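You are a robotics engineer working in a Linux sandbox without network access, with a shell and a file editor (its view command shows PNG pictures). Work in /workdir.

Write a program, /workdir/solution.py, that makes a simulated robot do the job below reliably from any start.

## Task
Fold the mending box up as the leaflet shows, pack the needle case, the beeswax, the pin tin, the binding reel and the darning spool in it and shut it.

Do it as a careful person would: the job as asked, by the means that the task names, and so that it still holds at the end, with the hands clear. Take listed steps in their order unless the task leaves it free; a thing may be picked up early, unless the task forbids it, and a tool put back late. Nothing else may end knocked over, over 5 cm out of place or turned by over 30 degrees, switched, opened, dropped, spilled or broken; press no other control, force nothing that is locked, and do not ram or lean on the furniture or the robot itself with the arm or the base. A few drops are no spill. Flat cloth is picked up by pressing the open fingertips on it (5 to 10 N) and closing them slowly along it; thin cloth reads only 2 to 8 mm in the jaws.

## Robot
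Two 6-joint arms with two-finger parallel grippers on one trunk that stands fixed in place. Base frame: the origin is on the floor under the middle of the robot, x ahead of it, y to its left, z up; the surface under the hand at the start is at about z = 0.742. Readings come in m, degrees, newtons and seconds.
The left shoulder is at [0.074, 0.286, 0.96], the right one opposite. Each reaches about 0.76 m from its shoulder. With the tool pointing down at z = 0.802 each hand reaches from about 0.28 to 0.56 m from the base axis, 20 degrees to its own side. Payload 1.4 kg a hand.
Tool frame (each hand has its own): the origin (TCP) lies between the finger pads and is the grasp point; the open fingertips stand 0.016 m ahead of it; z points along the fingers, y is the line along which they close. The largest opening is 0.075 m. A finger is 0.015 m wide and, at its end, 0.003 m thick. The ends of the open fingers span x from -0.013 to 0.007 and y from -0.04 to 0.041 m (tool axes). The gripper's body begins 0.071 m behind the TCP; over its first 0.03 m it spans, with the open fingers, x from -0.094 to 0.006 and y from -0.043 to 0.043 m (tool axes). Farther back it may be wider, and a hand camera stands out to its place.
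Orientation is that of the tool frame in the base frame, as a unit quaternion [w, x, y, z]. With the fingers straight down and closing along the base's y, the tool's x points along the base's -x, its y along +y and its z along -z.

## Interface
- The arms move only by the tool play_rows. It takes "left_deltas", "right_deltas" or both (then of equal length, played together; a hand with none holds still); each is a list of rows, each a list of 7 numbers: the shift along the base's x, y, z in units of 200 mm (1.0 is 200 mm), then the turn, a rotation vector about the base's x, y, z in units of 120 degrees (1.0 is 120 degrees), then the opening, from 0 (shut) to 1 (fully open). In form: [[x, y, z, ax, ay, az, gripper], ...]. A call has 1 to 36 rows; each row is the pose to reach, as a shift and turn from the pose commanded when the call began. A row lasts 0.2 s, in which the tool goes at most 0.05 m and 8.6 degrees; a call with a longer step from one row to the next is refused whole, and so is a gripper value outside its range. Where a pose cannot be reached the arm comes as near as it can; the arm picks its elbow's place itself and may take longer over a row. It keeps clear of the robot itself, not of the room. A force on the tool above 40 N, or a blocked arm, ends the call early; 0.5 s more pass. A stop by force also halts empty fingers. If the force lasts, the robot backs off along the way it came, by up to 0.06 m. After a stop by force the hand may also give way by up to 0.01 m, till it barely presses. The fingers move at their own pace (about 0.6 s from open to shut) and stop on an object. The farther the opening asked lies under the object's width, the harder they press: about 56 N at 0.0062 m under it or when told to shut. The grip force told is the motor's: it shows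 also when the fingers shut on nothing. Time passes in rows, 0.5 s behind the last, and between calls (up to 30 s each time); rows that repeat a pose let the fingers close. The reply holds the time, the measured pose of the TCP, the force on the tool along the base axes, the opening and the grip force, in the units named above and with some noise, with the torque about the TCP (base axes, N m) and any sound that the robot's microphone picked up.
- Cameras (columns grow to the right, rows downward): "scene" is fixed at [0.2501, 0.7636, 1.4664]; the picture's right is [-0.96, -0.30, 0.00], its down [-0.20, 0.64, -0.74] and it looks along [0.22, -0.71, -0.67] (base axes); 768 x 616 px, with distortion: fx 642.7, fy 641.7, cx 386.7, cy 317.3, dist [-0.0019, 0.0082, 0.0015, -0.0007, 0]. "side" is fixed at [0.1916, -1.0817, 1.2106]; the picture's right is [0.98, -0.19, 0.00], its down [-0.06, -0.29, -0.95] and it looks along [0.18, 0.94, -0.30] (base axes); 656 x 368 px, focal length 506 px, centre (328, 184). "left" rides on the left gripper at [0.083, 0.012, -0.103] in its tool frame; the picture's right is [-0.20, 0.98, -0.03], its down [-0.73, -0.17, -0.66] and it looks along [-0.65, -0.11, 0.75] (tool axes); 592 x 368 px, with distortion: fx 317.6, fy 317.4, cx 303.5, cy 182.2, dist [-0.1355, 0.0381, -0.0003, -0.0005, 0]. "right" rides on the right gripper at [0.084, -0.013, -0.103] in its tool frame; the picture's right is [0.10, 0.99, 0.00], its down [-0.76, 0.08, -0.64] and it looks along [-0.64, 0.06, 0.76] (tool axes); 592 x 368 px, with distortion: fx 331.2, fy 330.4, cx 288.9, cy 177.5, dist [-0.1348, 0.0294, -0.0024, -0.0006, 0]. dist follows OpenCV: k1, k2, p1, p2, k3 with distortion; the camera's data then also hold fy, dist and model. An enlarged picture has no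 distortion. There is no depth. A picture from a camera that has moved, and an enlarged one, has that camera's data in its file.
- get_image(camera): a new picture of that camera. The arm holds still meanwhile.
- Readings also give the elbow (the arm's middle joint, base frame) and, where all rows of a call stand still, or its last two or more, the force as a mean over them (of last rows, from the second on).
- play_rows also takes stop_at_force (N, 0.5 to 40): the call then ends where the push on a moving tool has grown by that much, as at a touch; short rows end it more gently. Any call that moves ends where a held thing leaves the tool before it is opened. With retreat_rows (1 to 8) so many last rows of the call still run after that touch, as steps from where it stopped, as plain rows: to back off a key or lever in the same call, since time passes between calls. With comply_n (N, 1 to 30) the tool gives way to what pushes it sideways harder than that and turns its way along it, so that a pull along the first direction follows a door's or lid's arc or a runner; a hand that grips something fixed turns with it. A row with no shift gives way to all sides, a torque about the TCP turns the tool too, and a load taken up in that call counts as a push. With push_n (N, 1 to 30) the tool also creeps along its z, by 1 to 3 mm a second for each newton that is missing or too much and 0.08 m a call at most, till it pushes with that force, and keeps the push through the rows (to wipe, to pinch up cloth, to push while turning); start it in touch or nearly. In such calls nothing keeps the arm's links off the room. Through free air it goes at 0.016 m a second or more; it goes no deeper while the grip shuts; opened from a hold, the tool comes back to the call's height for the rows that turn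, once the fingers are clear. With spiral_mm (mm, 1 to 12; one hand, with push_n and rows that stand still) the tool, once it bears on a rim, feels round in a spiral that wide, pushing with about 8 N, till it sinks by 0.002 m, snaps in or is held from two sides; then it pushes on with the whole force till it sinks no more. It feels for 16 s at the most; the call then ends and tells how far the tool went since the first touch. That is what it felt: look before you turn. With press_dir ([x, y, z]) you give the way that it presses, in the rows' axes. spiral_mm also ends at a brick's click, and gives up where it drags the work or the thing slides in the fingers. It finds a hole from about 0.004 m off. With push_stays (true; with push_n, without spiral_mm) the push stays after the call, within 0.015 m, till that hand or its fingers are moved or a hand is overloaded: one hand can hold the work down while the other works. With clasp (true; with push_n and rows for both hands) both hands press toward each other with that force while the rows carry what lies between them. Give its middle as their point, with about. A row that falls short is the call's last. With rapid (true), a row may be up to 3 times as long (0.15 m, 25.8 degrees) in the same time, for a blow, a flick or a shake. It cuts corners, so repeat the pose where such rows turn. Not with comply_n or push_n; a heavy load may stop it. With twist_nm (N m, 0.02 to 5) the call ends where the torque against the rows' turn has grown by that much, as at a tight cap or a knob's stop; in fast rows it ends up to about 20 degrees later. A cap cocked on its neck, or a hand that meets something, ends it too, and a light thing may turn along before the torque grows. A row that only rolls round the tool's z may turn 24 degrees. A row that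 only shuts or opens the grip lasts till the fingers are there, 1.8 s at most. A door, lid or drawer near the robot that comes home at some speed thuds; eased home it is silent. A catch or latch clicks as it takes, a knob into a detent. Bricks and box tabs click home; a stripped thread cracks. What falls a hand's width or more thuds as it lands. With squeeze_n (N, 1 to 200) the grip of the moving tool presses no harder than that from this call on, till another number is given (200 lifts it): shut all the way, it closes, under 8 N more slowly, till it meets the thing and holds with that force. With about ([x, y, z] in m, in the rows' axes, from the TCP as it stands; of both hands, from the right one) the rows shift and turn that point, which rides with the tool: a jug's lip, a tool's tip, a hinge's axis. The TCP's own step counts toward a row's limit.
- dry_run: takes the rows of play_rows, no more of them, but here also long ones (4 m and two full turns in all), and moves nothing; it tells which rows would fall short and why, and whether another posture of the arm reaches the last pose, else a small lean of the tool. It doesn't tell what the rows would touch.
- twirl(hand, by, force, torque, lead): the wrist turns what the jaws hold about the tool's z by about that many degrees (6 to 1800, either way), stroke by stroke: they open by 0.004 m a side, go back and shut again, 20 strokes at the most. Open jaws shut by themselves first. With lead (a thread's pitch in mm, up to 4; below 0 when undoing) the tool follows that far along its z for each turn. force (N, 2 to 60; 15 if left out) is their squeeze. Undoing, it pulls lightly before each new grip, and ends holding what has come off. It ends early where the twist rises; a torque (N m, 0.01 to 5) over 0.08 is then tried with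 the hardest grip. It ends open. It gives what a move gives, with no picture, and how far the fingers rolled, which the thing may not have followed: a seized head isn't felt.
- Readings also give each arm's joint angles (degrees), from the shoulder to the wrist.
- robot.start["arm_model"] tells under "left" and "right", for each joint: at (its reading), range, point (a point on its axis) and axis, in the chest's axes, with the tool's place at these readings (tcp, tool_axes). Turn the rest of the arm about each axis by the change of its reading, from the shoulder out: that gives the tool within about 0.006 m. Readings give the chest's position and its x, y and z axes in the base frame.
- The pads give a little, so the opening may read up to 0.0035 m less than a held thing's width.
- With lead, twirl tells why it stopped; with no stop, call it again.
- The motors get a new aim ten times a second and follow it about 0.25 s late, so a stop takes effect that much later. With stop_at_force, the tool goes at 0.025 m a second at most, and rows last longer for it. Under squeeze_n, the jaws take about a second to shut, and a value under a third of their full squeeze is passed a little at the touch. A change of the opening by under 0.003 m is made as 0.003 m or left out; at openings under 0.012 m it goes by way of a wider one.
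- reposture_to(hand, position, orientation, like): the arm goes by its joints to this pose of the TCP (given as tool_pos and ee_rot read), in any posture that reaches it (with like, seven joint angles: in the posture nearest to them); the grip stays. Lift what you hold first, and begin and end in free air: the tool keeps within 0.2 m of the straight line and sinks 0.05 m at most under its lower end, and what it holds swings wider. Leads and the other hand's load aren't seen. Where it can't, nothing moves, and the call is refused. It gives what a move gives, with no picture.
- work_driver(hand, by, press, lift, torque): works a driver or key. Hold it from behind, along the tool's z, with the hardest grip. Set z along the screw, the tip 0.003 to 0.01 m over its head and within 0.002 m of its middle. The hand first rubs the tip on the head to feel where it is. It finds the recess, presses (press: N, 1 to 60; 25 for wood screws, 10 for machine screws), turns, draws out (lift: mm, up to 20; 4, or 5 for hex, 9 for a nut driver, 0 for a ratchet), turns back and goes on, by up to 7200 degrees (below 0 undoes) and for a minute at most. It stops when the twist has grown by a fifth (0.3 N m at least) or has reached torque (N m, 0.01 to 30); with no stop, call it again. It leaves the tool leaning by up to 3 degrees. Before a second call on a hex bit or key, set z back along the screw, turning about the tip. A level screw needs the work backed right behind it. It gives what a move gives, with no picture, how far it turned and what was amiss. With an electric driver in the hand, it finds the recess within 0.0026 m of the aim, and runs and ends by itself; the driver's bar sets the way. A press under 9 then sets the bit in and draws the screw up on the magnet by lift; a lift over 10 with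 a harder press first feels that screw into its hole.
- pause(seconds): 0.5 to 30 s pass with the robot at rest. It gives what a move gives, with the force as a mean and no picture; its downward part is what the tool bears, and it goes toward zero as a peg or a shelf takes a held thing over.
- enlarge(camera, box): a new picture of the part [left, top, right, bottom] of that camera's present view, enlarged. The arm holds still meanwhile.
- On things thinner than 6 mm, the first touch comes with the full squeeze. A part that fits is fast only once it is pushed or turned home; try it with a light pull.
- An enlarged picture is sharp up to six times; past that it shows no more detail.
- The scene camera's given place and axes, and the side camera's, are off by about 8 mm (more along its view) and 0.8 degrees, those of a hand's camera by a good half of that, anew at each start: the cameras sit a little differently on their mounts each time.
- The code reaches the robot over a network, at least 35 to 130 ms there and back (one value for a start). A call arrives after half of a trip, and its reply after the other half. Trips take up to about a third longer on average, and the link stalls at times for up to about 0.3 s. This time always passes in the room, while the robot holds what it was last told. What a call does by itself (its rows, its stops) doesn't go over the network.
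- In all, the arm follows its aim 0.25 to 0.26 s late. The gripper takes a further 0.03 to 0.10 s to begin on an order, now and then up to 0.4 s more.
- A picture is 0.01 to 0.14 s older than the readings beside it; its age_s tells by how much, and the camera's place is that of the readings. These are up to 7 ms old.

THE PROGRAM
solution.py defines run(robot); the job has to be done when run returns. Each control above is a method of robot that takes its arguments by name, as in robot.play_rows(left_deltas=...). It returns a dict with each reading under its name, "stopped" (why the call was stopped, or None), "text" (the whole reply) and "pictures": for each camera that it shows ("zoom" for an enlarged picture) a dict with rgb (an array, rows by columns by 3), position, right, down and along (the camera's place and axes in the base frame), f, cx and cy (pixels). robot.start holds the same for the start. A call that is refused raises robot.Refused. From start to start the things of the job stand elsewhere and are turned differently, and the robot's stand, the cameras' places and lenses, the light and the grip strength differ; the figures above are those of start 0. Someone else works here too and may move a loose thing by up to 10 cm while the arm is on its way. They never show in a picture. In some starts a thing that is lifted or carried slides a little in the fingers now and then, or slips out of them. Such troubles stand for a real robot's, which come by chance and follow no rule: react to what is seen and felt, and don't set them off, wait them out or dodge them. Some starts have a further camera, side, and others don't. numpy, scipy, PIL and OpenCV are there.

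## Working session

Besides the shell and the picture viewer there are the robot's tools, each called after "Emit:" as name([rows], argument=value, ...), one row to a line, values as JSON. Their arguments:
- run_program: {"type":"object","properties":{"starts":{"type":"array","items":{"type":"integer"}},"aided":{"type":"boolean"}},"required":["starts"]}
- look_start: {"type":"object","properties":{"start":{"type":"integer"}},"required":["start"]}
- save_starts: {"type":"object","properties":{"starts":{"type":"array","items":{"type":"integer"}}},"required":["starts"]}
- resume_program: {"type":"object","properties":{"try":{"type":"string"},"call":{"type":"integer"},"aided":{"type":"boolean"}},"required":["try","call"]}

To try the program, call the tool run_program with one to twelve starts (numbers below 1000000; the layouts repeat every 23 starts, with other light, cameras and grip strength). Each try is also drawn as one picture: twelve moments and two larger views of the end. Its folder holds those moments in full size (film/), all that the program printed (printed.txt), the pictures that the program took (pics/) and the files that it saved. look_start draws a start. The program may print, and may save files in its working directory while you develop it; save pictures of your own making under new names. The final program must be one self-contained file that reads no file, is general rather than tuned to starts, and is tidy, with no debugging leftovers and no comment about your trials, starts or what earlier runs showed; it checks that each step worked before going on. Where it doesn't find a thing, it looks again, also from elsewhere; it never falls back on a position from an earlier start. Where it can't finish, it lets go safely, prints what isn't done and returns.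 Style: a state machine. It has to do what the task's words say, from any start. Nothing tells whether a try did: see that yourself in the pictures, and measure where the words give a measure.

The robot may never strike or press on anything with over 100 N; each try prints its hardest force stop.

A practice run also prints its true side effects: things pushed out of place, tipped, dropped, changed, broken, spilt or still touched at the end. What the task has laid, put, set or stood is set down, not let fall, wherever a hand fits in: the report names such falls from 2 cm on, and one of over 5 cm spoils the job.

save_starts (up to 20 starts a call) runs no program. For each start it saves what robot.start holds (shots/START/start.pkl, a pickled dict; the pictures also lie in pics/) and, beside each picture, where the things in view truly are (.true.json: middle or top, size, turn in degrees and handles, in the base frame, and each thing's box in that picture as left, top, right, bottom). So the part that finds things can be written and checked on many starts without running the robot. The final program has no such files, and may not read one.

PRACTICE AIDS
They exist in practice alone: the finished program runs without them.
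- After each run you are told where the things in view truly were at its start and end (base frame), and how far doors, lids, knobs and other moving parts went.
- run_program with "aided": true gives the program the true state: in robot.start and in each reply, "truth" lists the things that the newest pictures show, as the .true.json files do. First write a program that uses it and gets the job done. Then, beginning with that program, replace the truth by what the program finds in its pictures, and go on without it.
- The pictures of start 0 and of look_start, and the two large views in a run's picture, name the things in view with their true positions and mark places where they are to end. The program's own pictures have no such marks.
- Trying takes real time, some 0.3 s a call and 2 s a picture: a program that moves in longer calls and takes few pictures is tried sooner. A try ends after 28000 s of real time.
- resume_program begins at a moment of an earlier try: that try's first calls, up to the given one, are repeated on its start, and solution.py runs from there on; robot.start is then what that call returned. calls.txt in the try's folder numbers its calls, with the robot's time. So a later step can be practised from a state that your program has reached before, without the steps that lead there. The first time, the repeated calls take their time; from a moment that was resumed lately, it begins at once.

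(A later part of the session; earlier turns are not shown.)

View /tmp/m2.png

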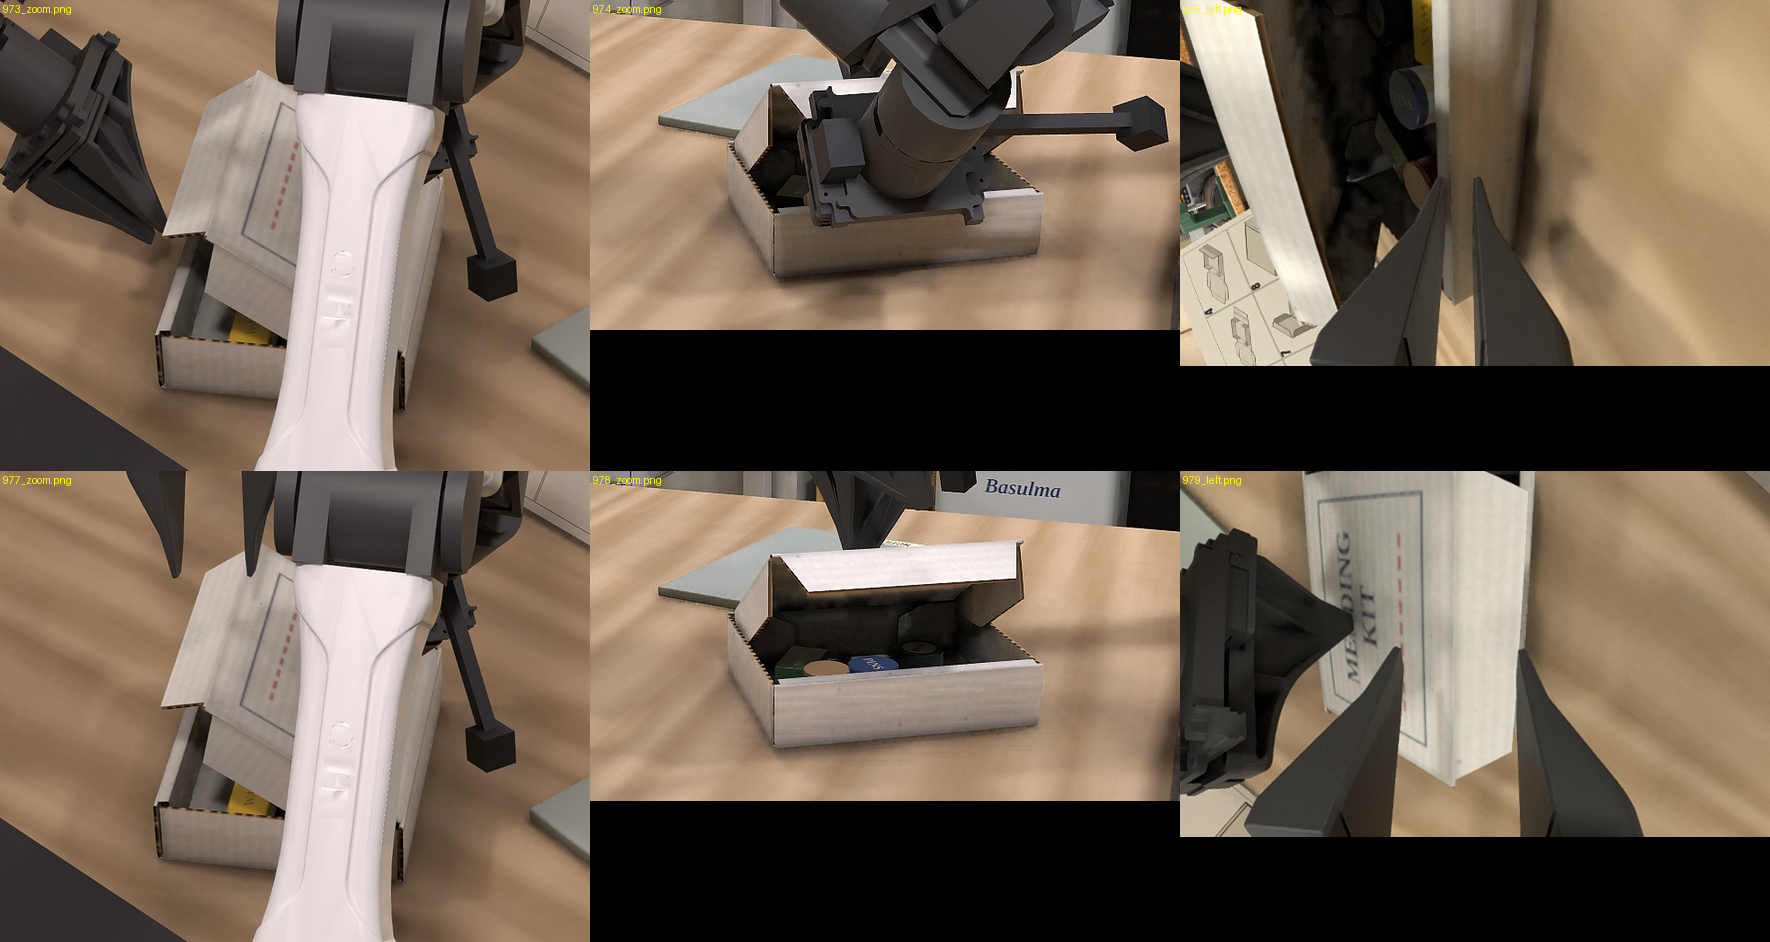

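Emit:
run_program(starts=[358,359,360])

```text
start 358: the program ran to its end; ended at 1318 s after 748 calls; force stops 0; side effects: pb twist is still touched; picture: runs/092_start358/film.png
truly, at the start (base frame, m): mending box middle [0.473, 0.153, 0.747], turned 33.0 degrees; needle case middle [0.399, -0.18, 0.763], turned 40.0 degrees; mending box inside top [0.472, 0.155, 0.748], turned 33.0 degrees; beeswax middle [0.412, -0.118, 0.764], turned -23.0 degrees; pin tin middle [0.474, -0.137, 0.764], turned -2.0 degrees; binding reel middle [0.525, -0.177, 0.764], turned -115.0 degrees; darning spool middle [0.453, -0.211, 0.768], turned -62.0 degrees; mending box left side middle [0.378, 0.091, 0.747], turned to 0.0 degrees (shut 90.0, open 0.0); mending box left back ear middle [0.325, 0.173, 0.747], turned to 0.0 degrees (shut 90.0, open 0.0); mending box left front ear middle [0.434, 0.007, 0.747], turned to -0.0 degrees (shut 90.0, open 0.0); mending box left lid wing middle [0.28, 0.259, 0.747], turned to 0.0 degrees (shut 90.0, open 0.0); notions board middle [0.459, -0.164, 0.75], turned -94.0 degrees; mending box back wall middle [0.419, 0.235, 0.747], turned to -0.0 degrees (shut 90.0, open 0.0); mending box front wall middle [0.527, 0.071, 0.747], turned to -0.0 degrees (shut 90.0, open 0.0); mending box wall top middle [0.541, 0.051, 0.747], turned to -0.0 degrees (shut 90.0, open 0.0); mending box lid middle [0.368, 0.313, 0.747], turned to -0.0 degrees (shut 90.0, open 0.0)
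truly, at the end (base frame, m): mending box middle [0.412, 0.287, 0.747], turned -109.0 degrees; needle case middle [0.399, -0.18, 0.763], turned 40.0 degrees; mending box inside top [0.414, 0.286, 0.748], turned -109.0 degrees; beeswax middle [0.413, -0.118, 0.764], turned -23.0 degrees; pin tin middle [0.413, 0.287, 0.758], turned -50.0 degrees; binding reel middle [0.432, 0.237, 0.758], turned 16.0 degrees; darning spool middle [0.455, -0.215, 0.818], turned -63.0 degrees; notions board middle [0.459, -0.164, 0.75], turned -94.0 degrees; mending box right lid wing middle [0.545, 0.15, 0.821], turned to 88.4 degrees (shut 90.0, open 0.0); mending box right back ear middle [0.462, 0.198, 0.769], turned to 84.2 degrees (shut 90.0, open 0.0); mending box right side middle [0.383, 0.199, 0.769], turned to 88.6 degrees (shut 90.0, open 0.0)
truly, parts that move: mending box left side turns from 90 (shut) to 0 (open) degrees: 0 at the start, -0.4 to 143 on the way, 88.5 at the end; mending box left back ear turns from 90 (shut) to 0 (open) degrees: 0 at the start, -12 to 152.9 on the way, 89.8 at the end; mending box left front ear turns from 90 (shut) to 0 (open) degrees: -0 at the start, -14.4 to 151.2 on the way, 89.8 at the end; mending box left lid wing turns from 90 (shut) to 0 (open) degrees: 0 at the start, 0 to 148.3 on the way, 88.2 at the end; mending box back wall turns from 90 (shut) to 0 (open) degrees: -0 at the start, -1.1 to 77.1 on the way, 31.3 at the end; mending box front wall turns from 90 (shut) to 0 (open) degrees: -0 at the start, -0 to 91.1 on the way, 89.4 at the end; mending box wall top turns from 90 (shut) to 0 (open) degrees: -0 at the start, -0 to 98.1 on the way, 80.4 at the end; mending box lid turns from 90 (shut) to 0 (open) degrees: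 -0 at the start, -0.9 to 6.3 on the way, -0.5 at the end
Not done: pack the items, shut the lid.
Trouble in trying to pack the items: the left hand cannot reach.
Trouble in trying to clear the hands: the left hand cannot reach.

start 359: the program ran to its end; ended at 1513 s after 823 calls; force stops 0; side effects: none; picture: runs/092_start359/film.png
truly, at the start (base frame, m): mending box middle [0.38, 0.154, 0.745], turned -36.0 degrees; needle case middle [0.476, -0.129, 0.76], turned -119.0 degrees; mending box inside top [0.381, 0.156, 0.746], turned -36.0 degrees; beeswax middle [0.421, -0.1, 0.762], turned 120.0 degrees; pin tin middle [0.404, -0.264, 0.763], turned 38.0 degrees; binding reel middle [0.463, -0.225, 0.761], turned 106.0 degrees; darning spool middle [0.368, -0.212, 0.766], turned 19.0 degrees; mending box front wall middle [0.322, 0.075, 0.745], turned to -0.0 degrees (shut 90.0, open 0.0); mending box wall top middle [0.307, 0.055, 0.745], turned to -0.0 degrees (shut 90.0, open 0.0); mending box inner wall middle [0.293, 0.035, 0.745], turned to 0.0 degrees (shut 90.0, open 0.0); mending box left front ear middle [0.23, 0.14, 0.745], turned to -0.0 degrees (shut 90.0, open 0.0); mending box left side middle [0.289, 0.221, 0.745], turned to 0.0 degrees (shut 90.0, open 0.0); notions board middle [0.432, -0.185, 0.748], turned 160.0 degrees; mending box right front ear middle [0.412, 0.006, 0.745], turned to -0.0 degrees (shut 90.0, open 0.0); mending box right side middle [0.472, 0.087, 0.745], turned to 0.0 degrees (shut 90.0, open 0.0); mending box back wall middle [0.439, 0.233, 0.745], turned to -0.0 degrees (shut 90.0, open 0.0)
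truly, at the end (base frame, m): mending box middle [0.383, 0.105, 0.745], turned -145.0 degrees; needle case middle [0.386, 0.1, 0.755], turned -147.0 degrees; mending box inside top [0.384, 0.104, 0.746], turned -145.0 degrees; beeswax middle [0.331, 0.1, 0.756], turned 95.0 degrees; pin tin middle [0.364, 0.053, 0.758], turned 89.0 degrees; binding reel middle [0.438, 0.106, 0.756], turned 140.0 degrees; darning spool middle [0.406, 0.153, 0.761], turned 68.0 degrees; mending box wall top middle [0.342, 0.166, 0.788], turned to 82.5 degrees (shut 90.0, open 0.0); mending box front wall middle [0.34, 0.169, 0.767], turned to 89.4 degrees (shut 90.0, open 0.0); mending box left front ear middle [0.395, 0.203, 0.767], turned to 89.5 degrees (shut 90.0, open 0.0); mending box inner wall middle [0.344, 0.163, 0.768], turned to 96.5 degrees (shut 90.0, open 0.0); mending box lid flap middle [0.346, 0.159, 0.767], turned to 85.4 degrees (shut 90.0, open 0.0); mending box right front ear middle [0.289, 0.129, 0.767], turned to 89.5 degrees (shut 90.0, open 0.0); notions board middle [0.434, -0.187, 0.748], turned 159.0 degrees
truly, parts that move: mending box front wall turns from 90 (shut) to 0 (open) degrees: -0 at the start, -0 to 90.8 on the way, 89.4 at the end; mending box wall top turns from 90 (shut) to 0 (open) degrees: -0 at the start, -0 to 98 on the way, 82.5 at the end; mending box inner wall turns from 90 (shut) to 0 (open) degrees: 0 at the start, 0 to 109.9 on the way, 96.5 at the end; mending box left front ear turns from 90 (shut) to 0 (open) degrees: -0 at the start, -18.7 to 156.1 on the way, 89.5 at the end; mending box left side turns from 90 (shut) to 0 (open) degrees: 0 at the start, 0 to 144.4 on the way, 89.4 at the end; mending box right front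 ear turns from 90 (shut) to 0 (open) degrees: -0 at the start, -6.3 to 153 on the way, 89.5 at the end; mending box right side turns from 90 (shut) to 0 (open) degrees: 0 at the start, -0.5 to 144 on the way, 89.4 at the end; mending box back wall turns from 90 (shut) to 0 (open) degrees: -0 at the start, -1.2 to 90.6 on the way, 87.2 at the end
The box is folded, packed and shut.

start 360: the program ran to its end; ended at 1512 s after 881 calls; force stops 0; side effects: none; picture: runs/092_start360/film.png
truly, at the start (base frame, m): mending box middle [0.429, 0.131, 0.738], turned -84.0 degrees; needle case middle [0.561, -0.161, 0.755], turned -140.0 degrees; mending box inside top [0.431, 0.131, 0.74], turned -84.0 degrees; beeswax middle [0.521, -0.253, 0.755], turned -96.0 degrees; pin tin middle [0.437, -0.237, 0.756], turned -166.0 degrees; binding reel middle [0.414, -0.116, 0.756], turned 93.0 degrees; darning spool middle [0.47, -0.139, 0.76], turned 156.0 degrees; mending box inner wall middle [0.282, 0.115, 0.738], turned to 0.0 degrees (shut 90.0, open 0.0); mending box right front ear middle [0.342, 0.008, 0.738], turned to -0.0 degrees (shut 90.0, open 0.0); mending box wall top middle [0.307, 0.117, 0.738], turned to -0.0 degrees (shut 90.0, open 0.0); mending box front wall middle [0.331, 0.12, 0.738], turned to -0.0 degrees (shut 90.0, open 0.0); notions board middle [0.486, -0.185, 0.741], turned 50.0 degrees; mending box right side middle [0.442, 0.019, 0.738], turned to 0.0 degrees (shut 90.0, open 0.0); mending box left front ear middle [0.317, 0.232, 0.738], turned to -0.0 degrees (shut 90.0, open 0.0); mending box left side middle [0.416, 0.244, 0.738], turned to 0.0 degrees (shut 90.0, open 0.0); mending box right back ear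 middle [0.539, 0.03, 0.738], turned to 0.0 degrees (shut 90.0, open 0.0)
truly, at the end (base frame, m): mending box middle [0.339, 0.136, 0.738], turned -11.0 degrees; needle case middle [0.378, 0.101, 0.749], turned -10.0 degrees; mending box inside top [0.339, 0.137, 0.74], turned -11.0 degrees; beeswax middle [0.289, 0.115, 0.749], turned -11.0 degrees; pin tin middle [0.339, 0.137, 0.75], turned -105.0 degrees; binding reel middle [0.299, 0.174, 0.75], turned 82.0 degrees; darning spool middle [0.387, 0.155, 0.754], turned 86.0 degrees; mending box left back ear middle [0.286, 0.22, 0.76], turned to 90.3 degrees (shut 90.0, open 0.0); mending box back wall middle [0.353, 0.212, 0.76], turned to 87.6 degrees (shut 90.0, open 0.0); mending box left lid wing middle [0.253, 0.156, 0.763], turned to 88.6 degrees (shut 90.0, open 0.0); mending box left side middle [0.248, 0.152, 0.76], turned to 89.3 degrees (shut 90.0, open 0.0); mending box lid middle [0.34, 0.142, 0.78], turned to 93.7 degrees (shut 90.0, open 0.0); mending box right back ear middle [0.418, 0.195, 0.76], turned to 90.3 degrees (shut 90.0, open 0.0)
truly, parts that move: mending box inner wall turns from 90 (shut) to 0 (open) degrees: 0 at the start, 0 to 109.8 on the way, 98.7 at the end; mending box right front ear turns from 90 (shut) to 0 (open) degrees: -0 at the start, -15.8 to 146.7 on the way, 89.5 at the end; mending box wall top turns from 90 (shut) to 0 (open) degrees: -0 at the start, -0.3 to 98.2 on the way, 80.2 at the end; mending box front wall turns from 90 (shut) to 0 (open) degrees: -0 at the start, -0 to 90.7 on the way, 89.4 at the end; mending box right side turns from 90 (shut) to 0 (open) degrees: 0 at the start, 0 to 144.6 on the way, 88.6 at the end; mending box left front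 ear turns from 90 (shut) to 0 (open) degrees: -0 at the start, -8.8 to 153.3 on the way, 89.5 at the end; mending box left side turns from 90 (shut) to 0 (open) degrees: 0 at the start, 0 to 145.3 on the way, 89.3 at the end; mending box right back ear turns from 90 (shut) to 0 (open) degrees: 0 at the start, -19.9 to 157 on the way, 90.3 at the end
The box is folded, packed and shut.
```

View /workdir/runs/092_start358/film.png

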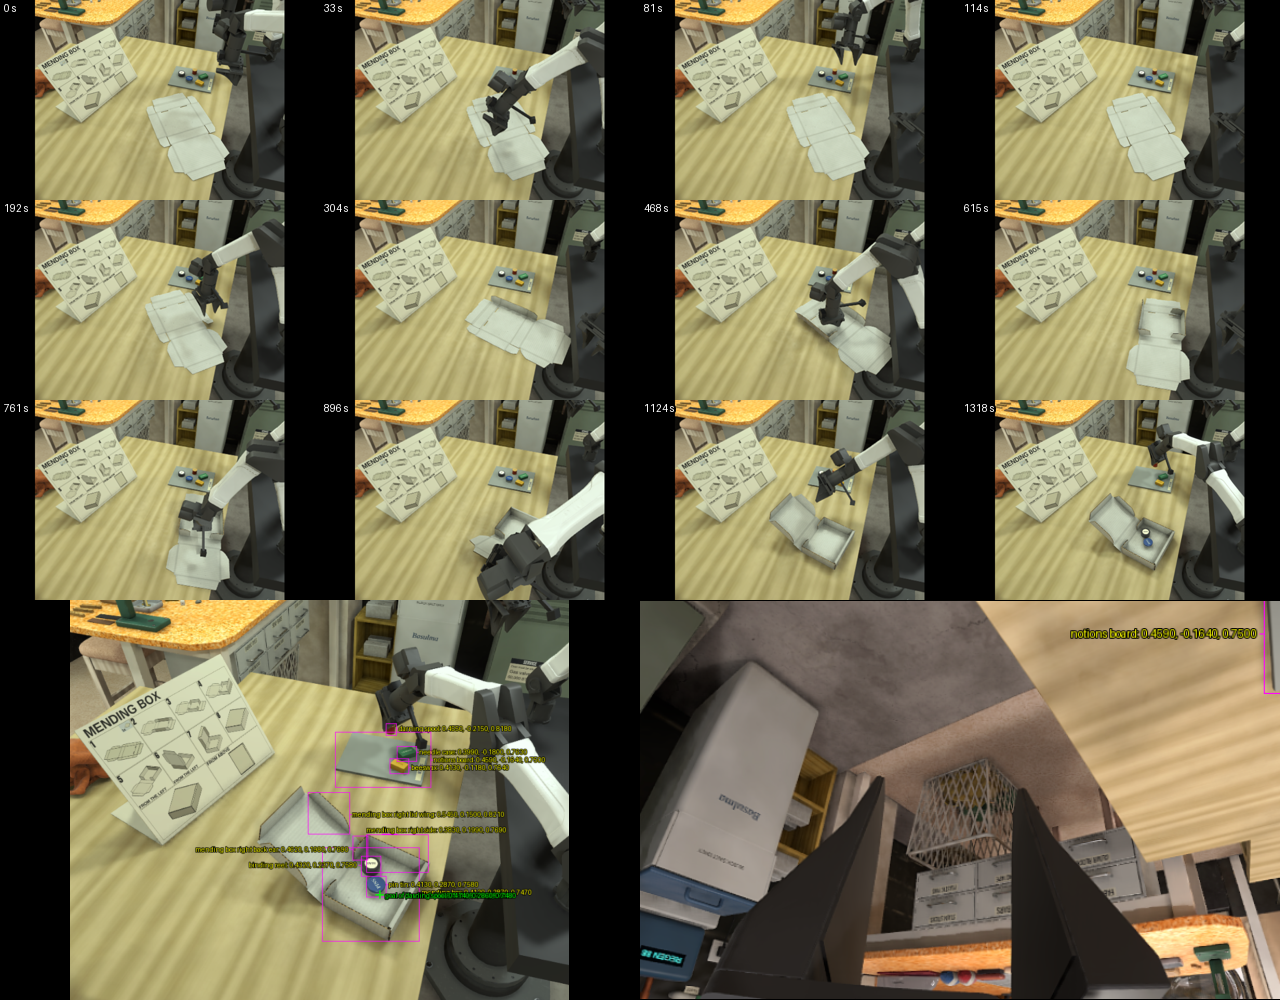

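```bash
cd /workdir; ls; ls src; wc -l src/*; cat final.sh build.sh
```

```text
__pycache__
_t.py
ba.py
build.sh
crop.py
data.py
dev.py
dry.py
dryall.sh
ed.py
feas.py
feas2.py
final.sh
flat.py
kfit.py
kfit2.py
kfit3.py
kp.py
last.sh
lg.sh
lint.py
log.txt
mk.sh
mock.py
mont.py
old
pic.py
pics
plot.py
py.sh
rect.py
replay.py
roll.sh
runs
shots
solution.py
solution_070.py
solution_076.py
solution_090.py
src
src_057
src_059
src_060
src_069
src_075
src_083
src_090
start0
t1.py
t10.py
t11.py
t12.py
t13.py
t14.py
t15.py
t16.py
t17.py
t18.py
t19.py
t2.py
t20.py
t21.py
t22.py
t23.py
t24.py
t3.py
t4.py
t5.py
t6.py
t7.py
t8.py
t9.py
top.py
tr.py
tuck.sh
why.py
arm.py
base.py
bench.py
carton.py
debug.py
e.py
e2.py
e3.py
hands.py
job.py
k.py
p.py
plan.py
r.py
s.py
things.py
track.py
vision.py
watch.py
ways.py
x.py
   295 src/arm.py
   114 src/base.py
   125 src/bench.py
   149 src/carton.py
    93 src/debug.py
    25 src/e.py
    12 src/e2.py
    20 src/e3.py
   323 src/hands.py
   231 src/job.py
     3 src/k.py
    19 src/p.py
   178 src/plan.py
     3 src/r.py
     5 src/s.py
   199 src/things.py
   254 src/track.py
    48 src/vision.py
   243 src/watch.py
   376 src/ways.py
    11 src/x.py
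  2726 total
#!/bin/bash
# tidy build
cd /workdir/src; cat $(for m in base carton vision track things arm bench watch ways plan hands job; do echo $m.py; done) | grep -v '#D$' > ../solution.py; cd ..; python3 -m py_compile solution.py && python3 lint.py
#!/bin/bash
# dev build; extra modules (e.g. r) are appended
cd /workdir/src; cat $(for m in base carton vision track things arm bench watch ways plan hands job debug "$@"; do echo $m.py; done) > ../solution.py; python3 -m py_compile ../solution.py
```

```bash
cd /workdir && tail -70 runs/092_start358/calls.txt | cut -c1-260; cat runs/092_start358/printed.txt
```

```text
679 1205.4 s play_rows
680 1206.2 s play_rows
681 1207.0 s play_rows
682 1208.7 s play_rows
683 1212.1 s play_rows
684 1214.0 s play_rows
685 1219.6 s play_rows
686 1219.8 s enlarge
687 1219.9 s enlarge
688 1231.3 s play_rows
689 1231.5 s get_image
690 1232.9 s play_rows
691 1233.7 s play_rows
692 1234.6 s play_rows
693 1235.4 s play_rows
694 1236.2 s play_rows
695 1237.4 s play_rows
696 1238.2 s play_rows
697 1240.5 s play_rows
698 1242.0 s pause
699 1243.9 s play_rows
700 1247.5 s play_rows
701 1247.7 s enlarge
702 1247.8 s enlarge
703 1249.3 s play_rows
704 1250.1 s play_rows
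705 1251.0 s play_rows
706 1251.8 s play_rows
707 1252.6 s play_rows
708 1254.2 s play_rows
709 1257.5 s play_rows
710 1259.3 s play_rows
711 1263.8 s play_rows
712 1263.9 s enlarge
713 1264.0 s enlarge
714 1271.5 s play_rows
715 1272.6 s pause
716 1273.7 s play_rows
717 1273.8 s get_image
718 1279.5 s play_rows
719 1279.7 s enlarge
720 1279.8 s enlarge
721 1280.5 s enlarge
722 1280.7 s enlarge
723 1293.2 s play_rows
724 1293.3 s get_image
725 1294.7 s play_rows
726 1295.6 s play_rows
727 1296.4 s play_rows
728 1297.2 s play_rows
729 1298.0 s play_rows
730 1299.5 s play_rows
731 1300.3 s play_rows
732 1301.1 s play_rows
733 1301.9 s play_rows
734 1302.7 s play_rows
735 1305.0 s play_rows
736 1306.6 s pause
737 1307.6 s play_rows
738 1308.7 s pause
739 1309.8 s play_rows
740 1310.6 s play_rows
741 1311.7 s pause
742 1312.5 s play_rows
743 1313.3 s play_rows
744 1314.2 s play_rows
745 1315.0 s play_rows
746 1315.8 s play_rows
747 1316.7 s play_rows
748 1317.5 s play_rows
Not done: pack the items, shut the lid.
Trouble in trying to pack the items: the left hand cannot reach.
Trouble in trying to clear the hands: the left hand cannot reach.
```

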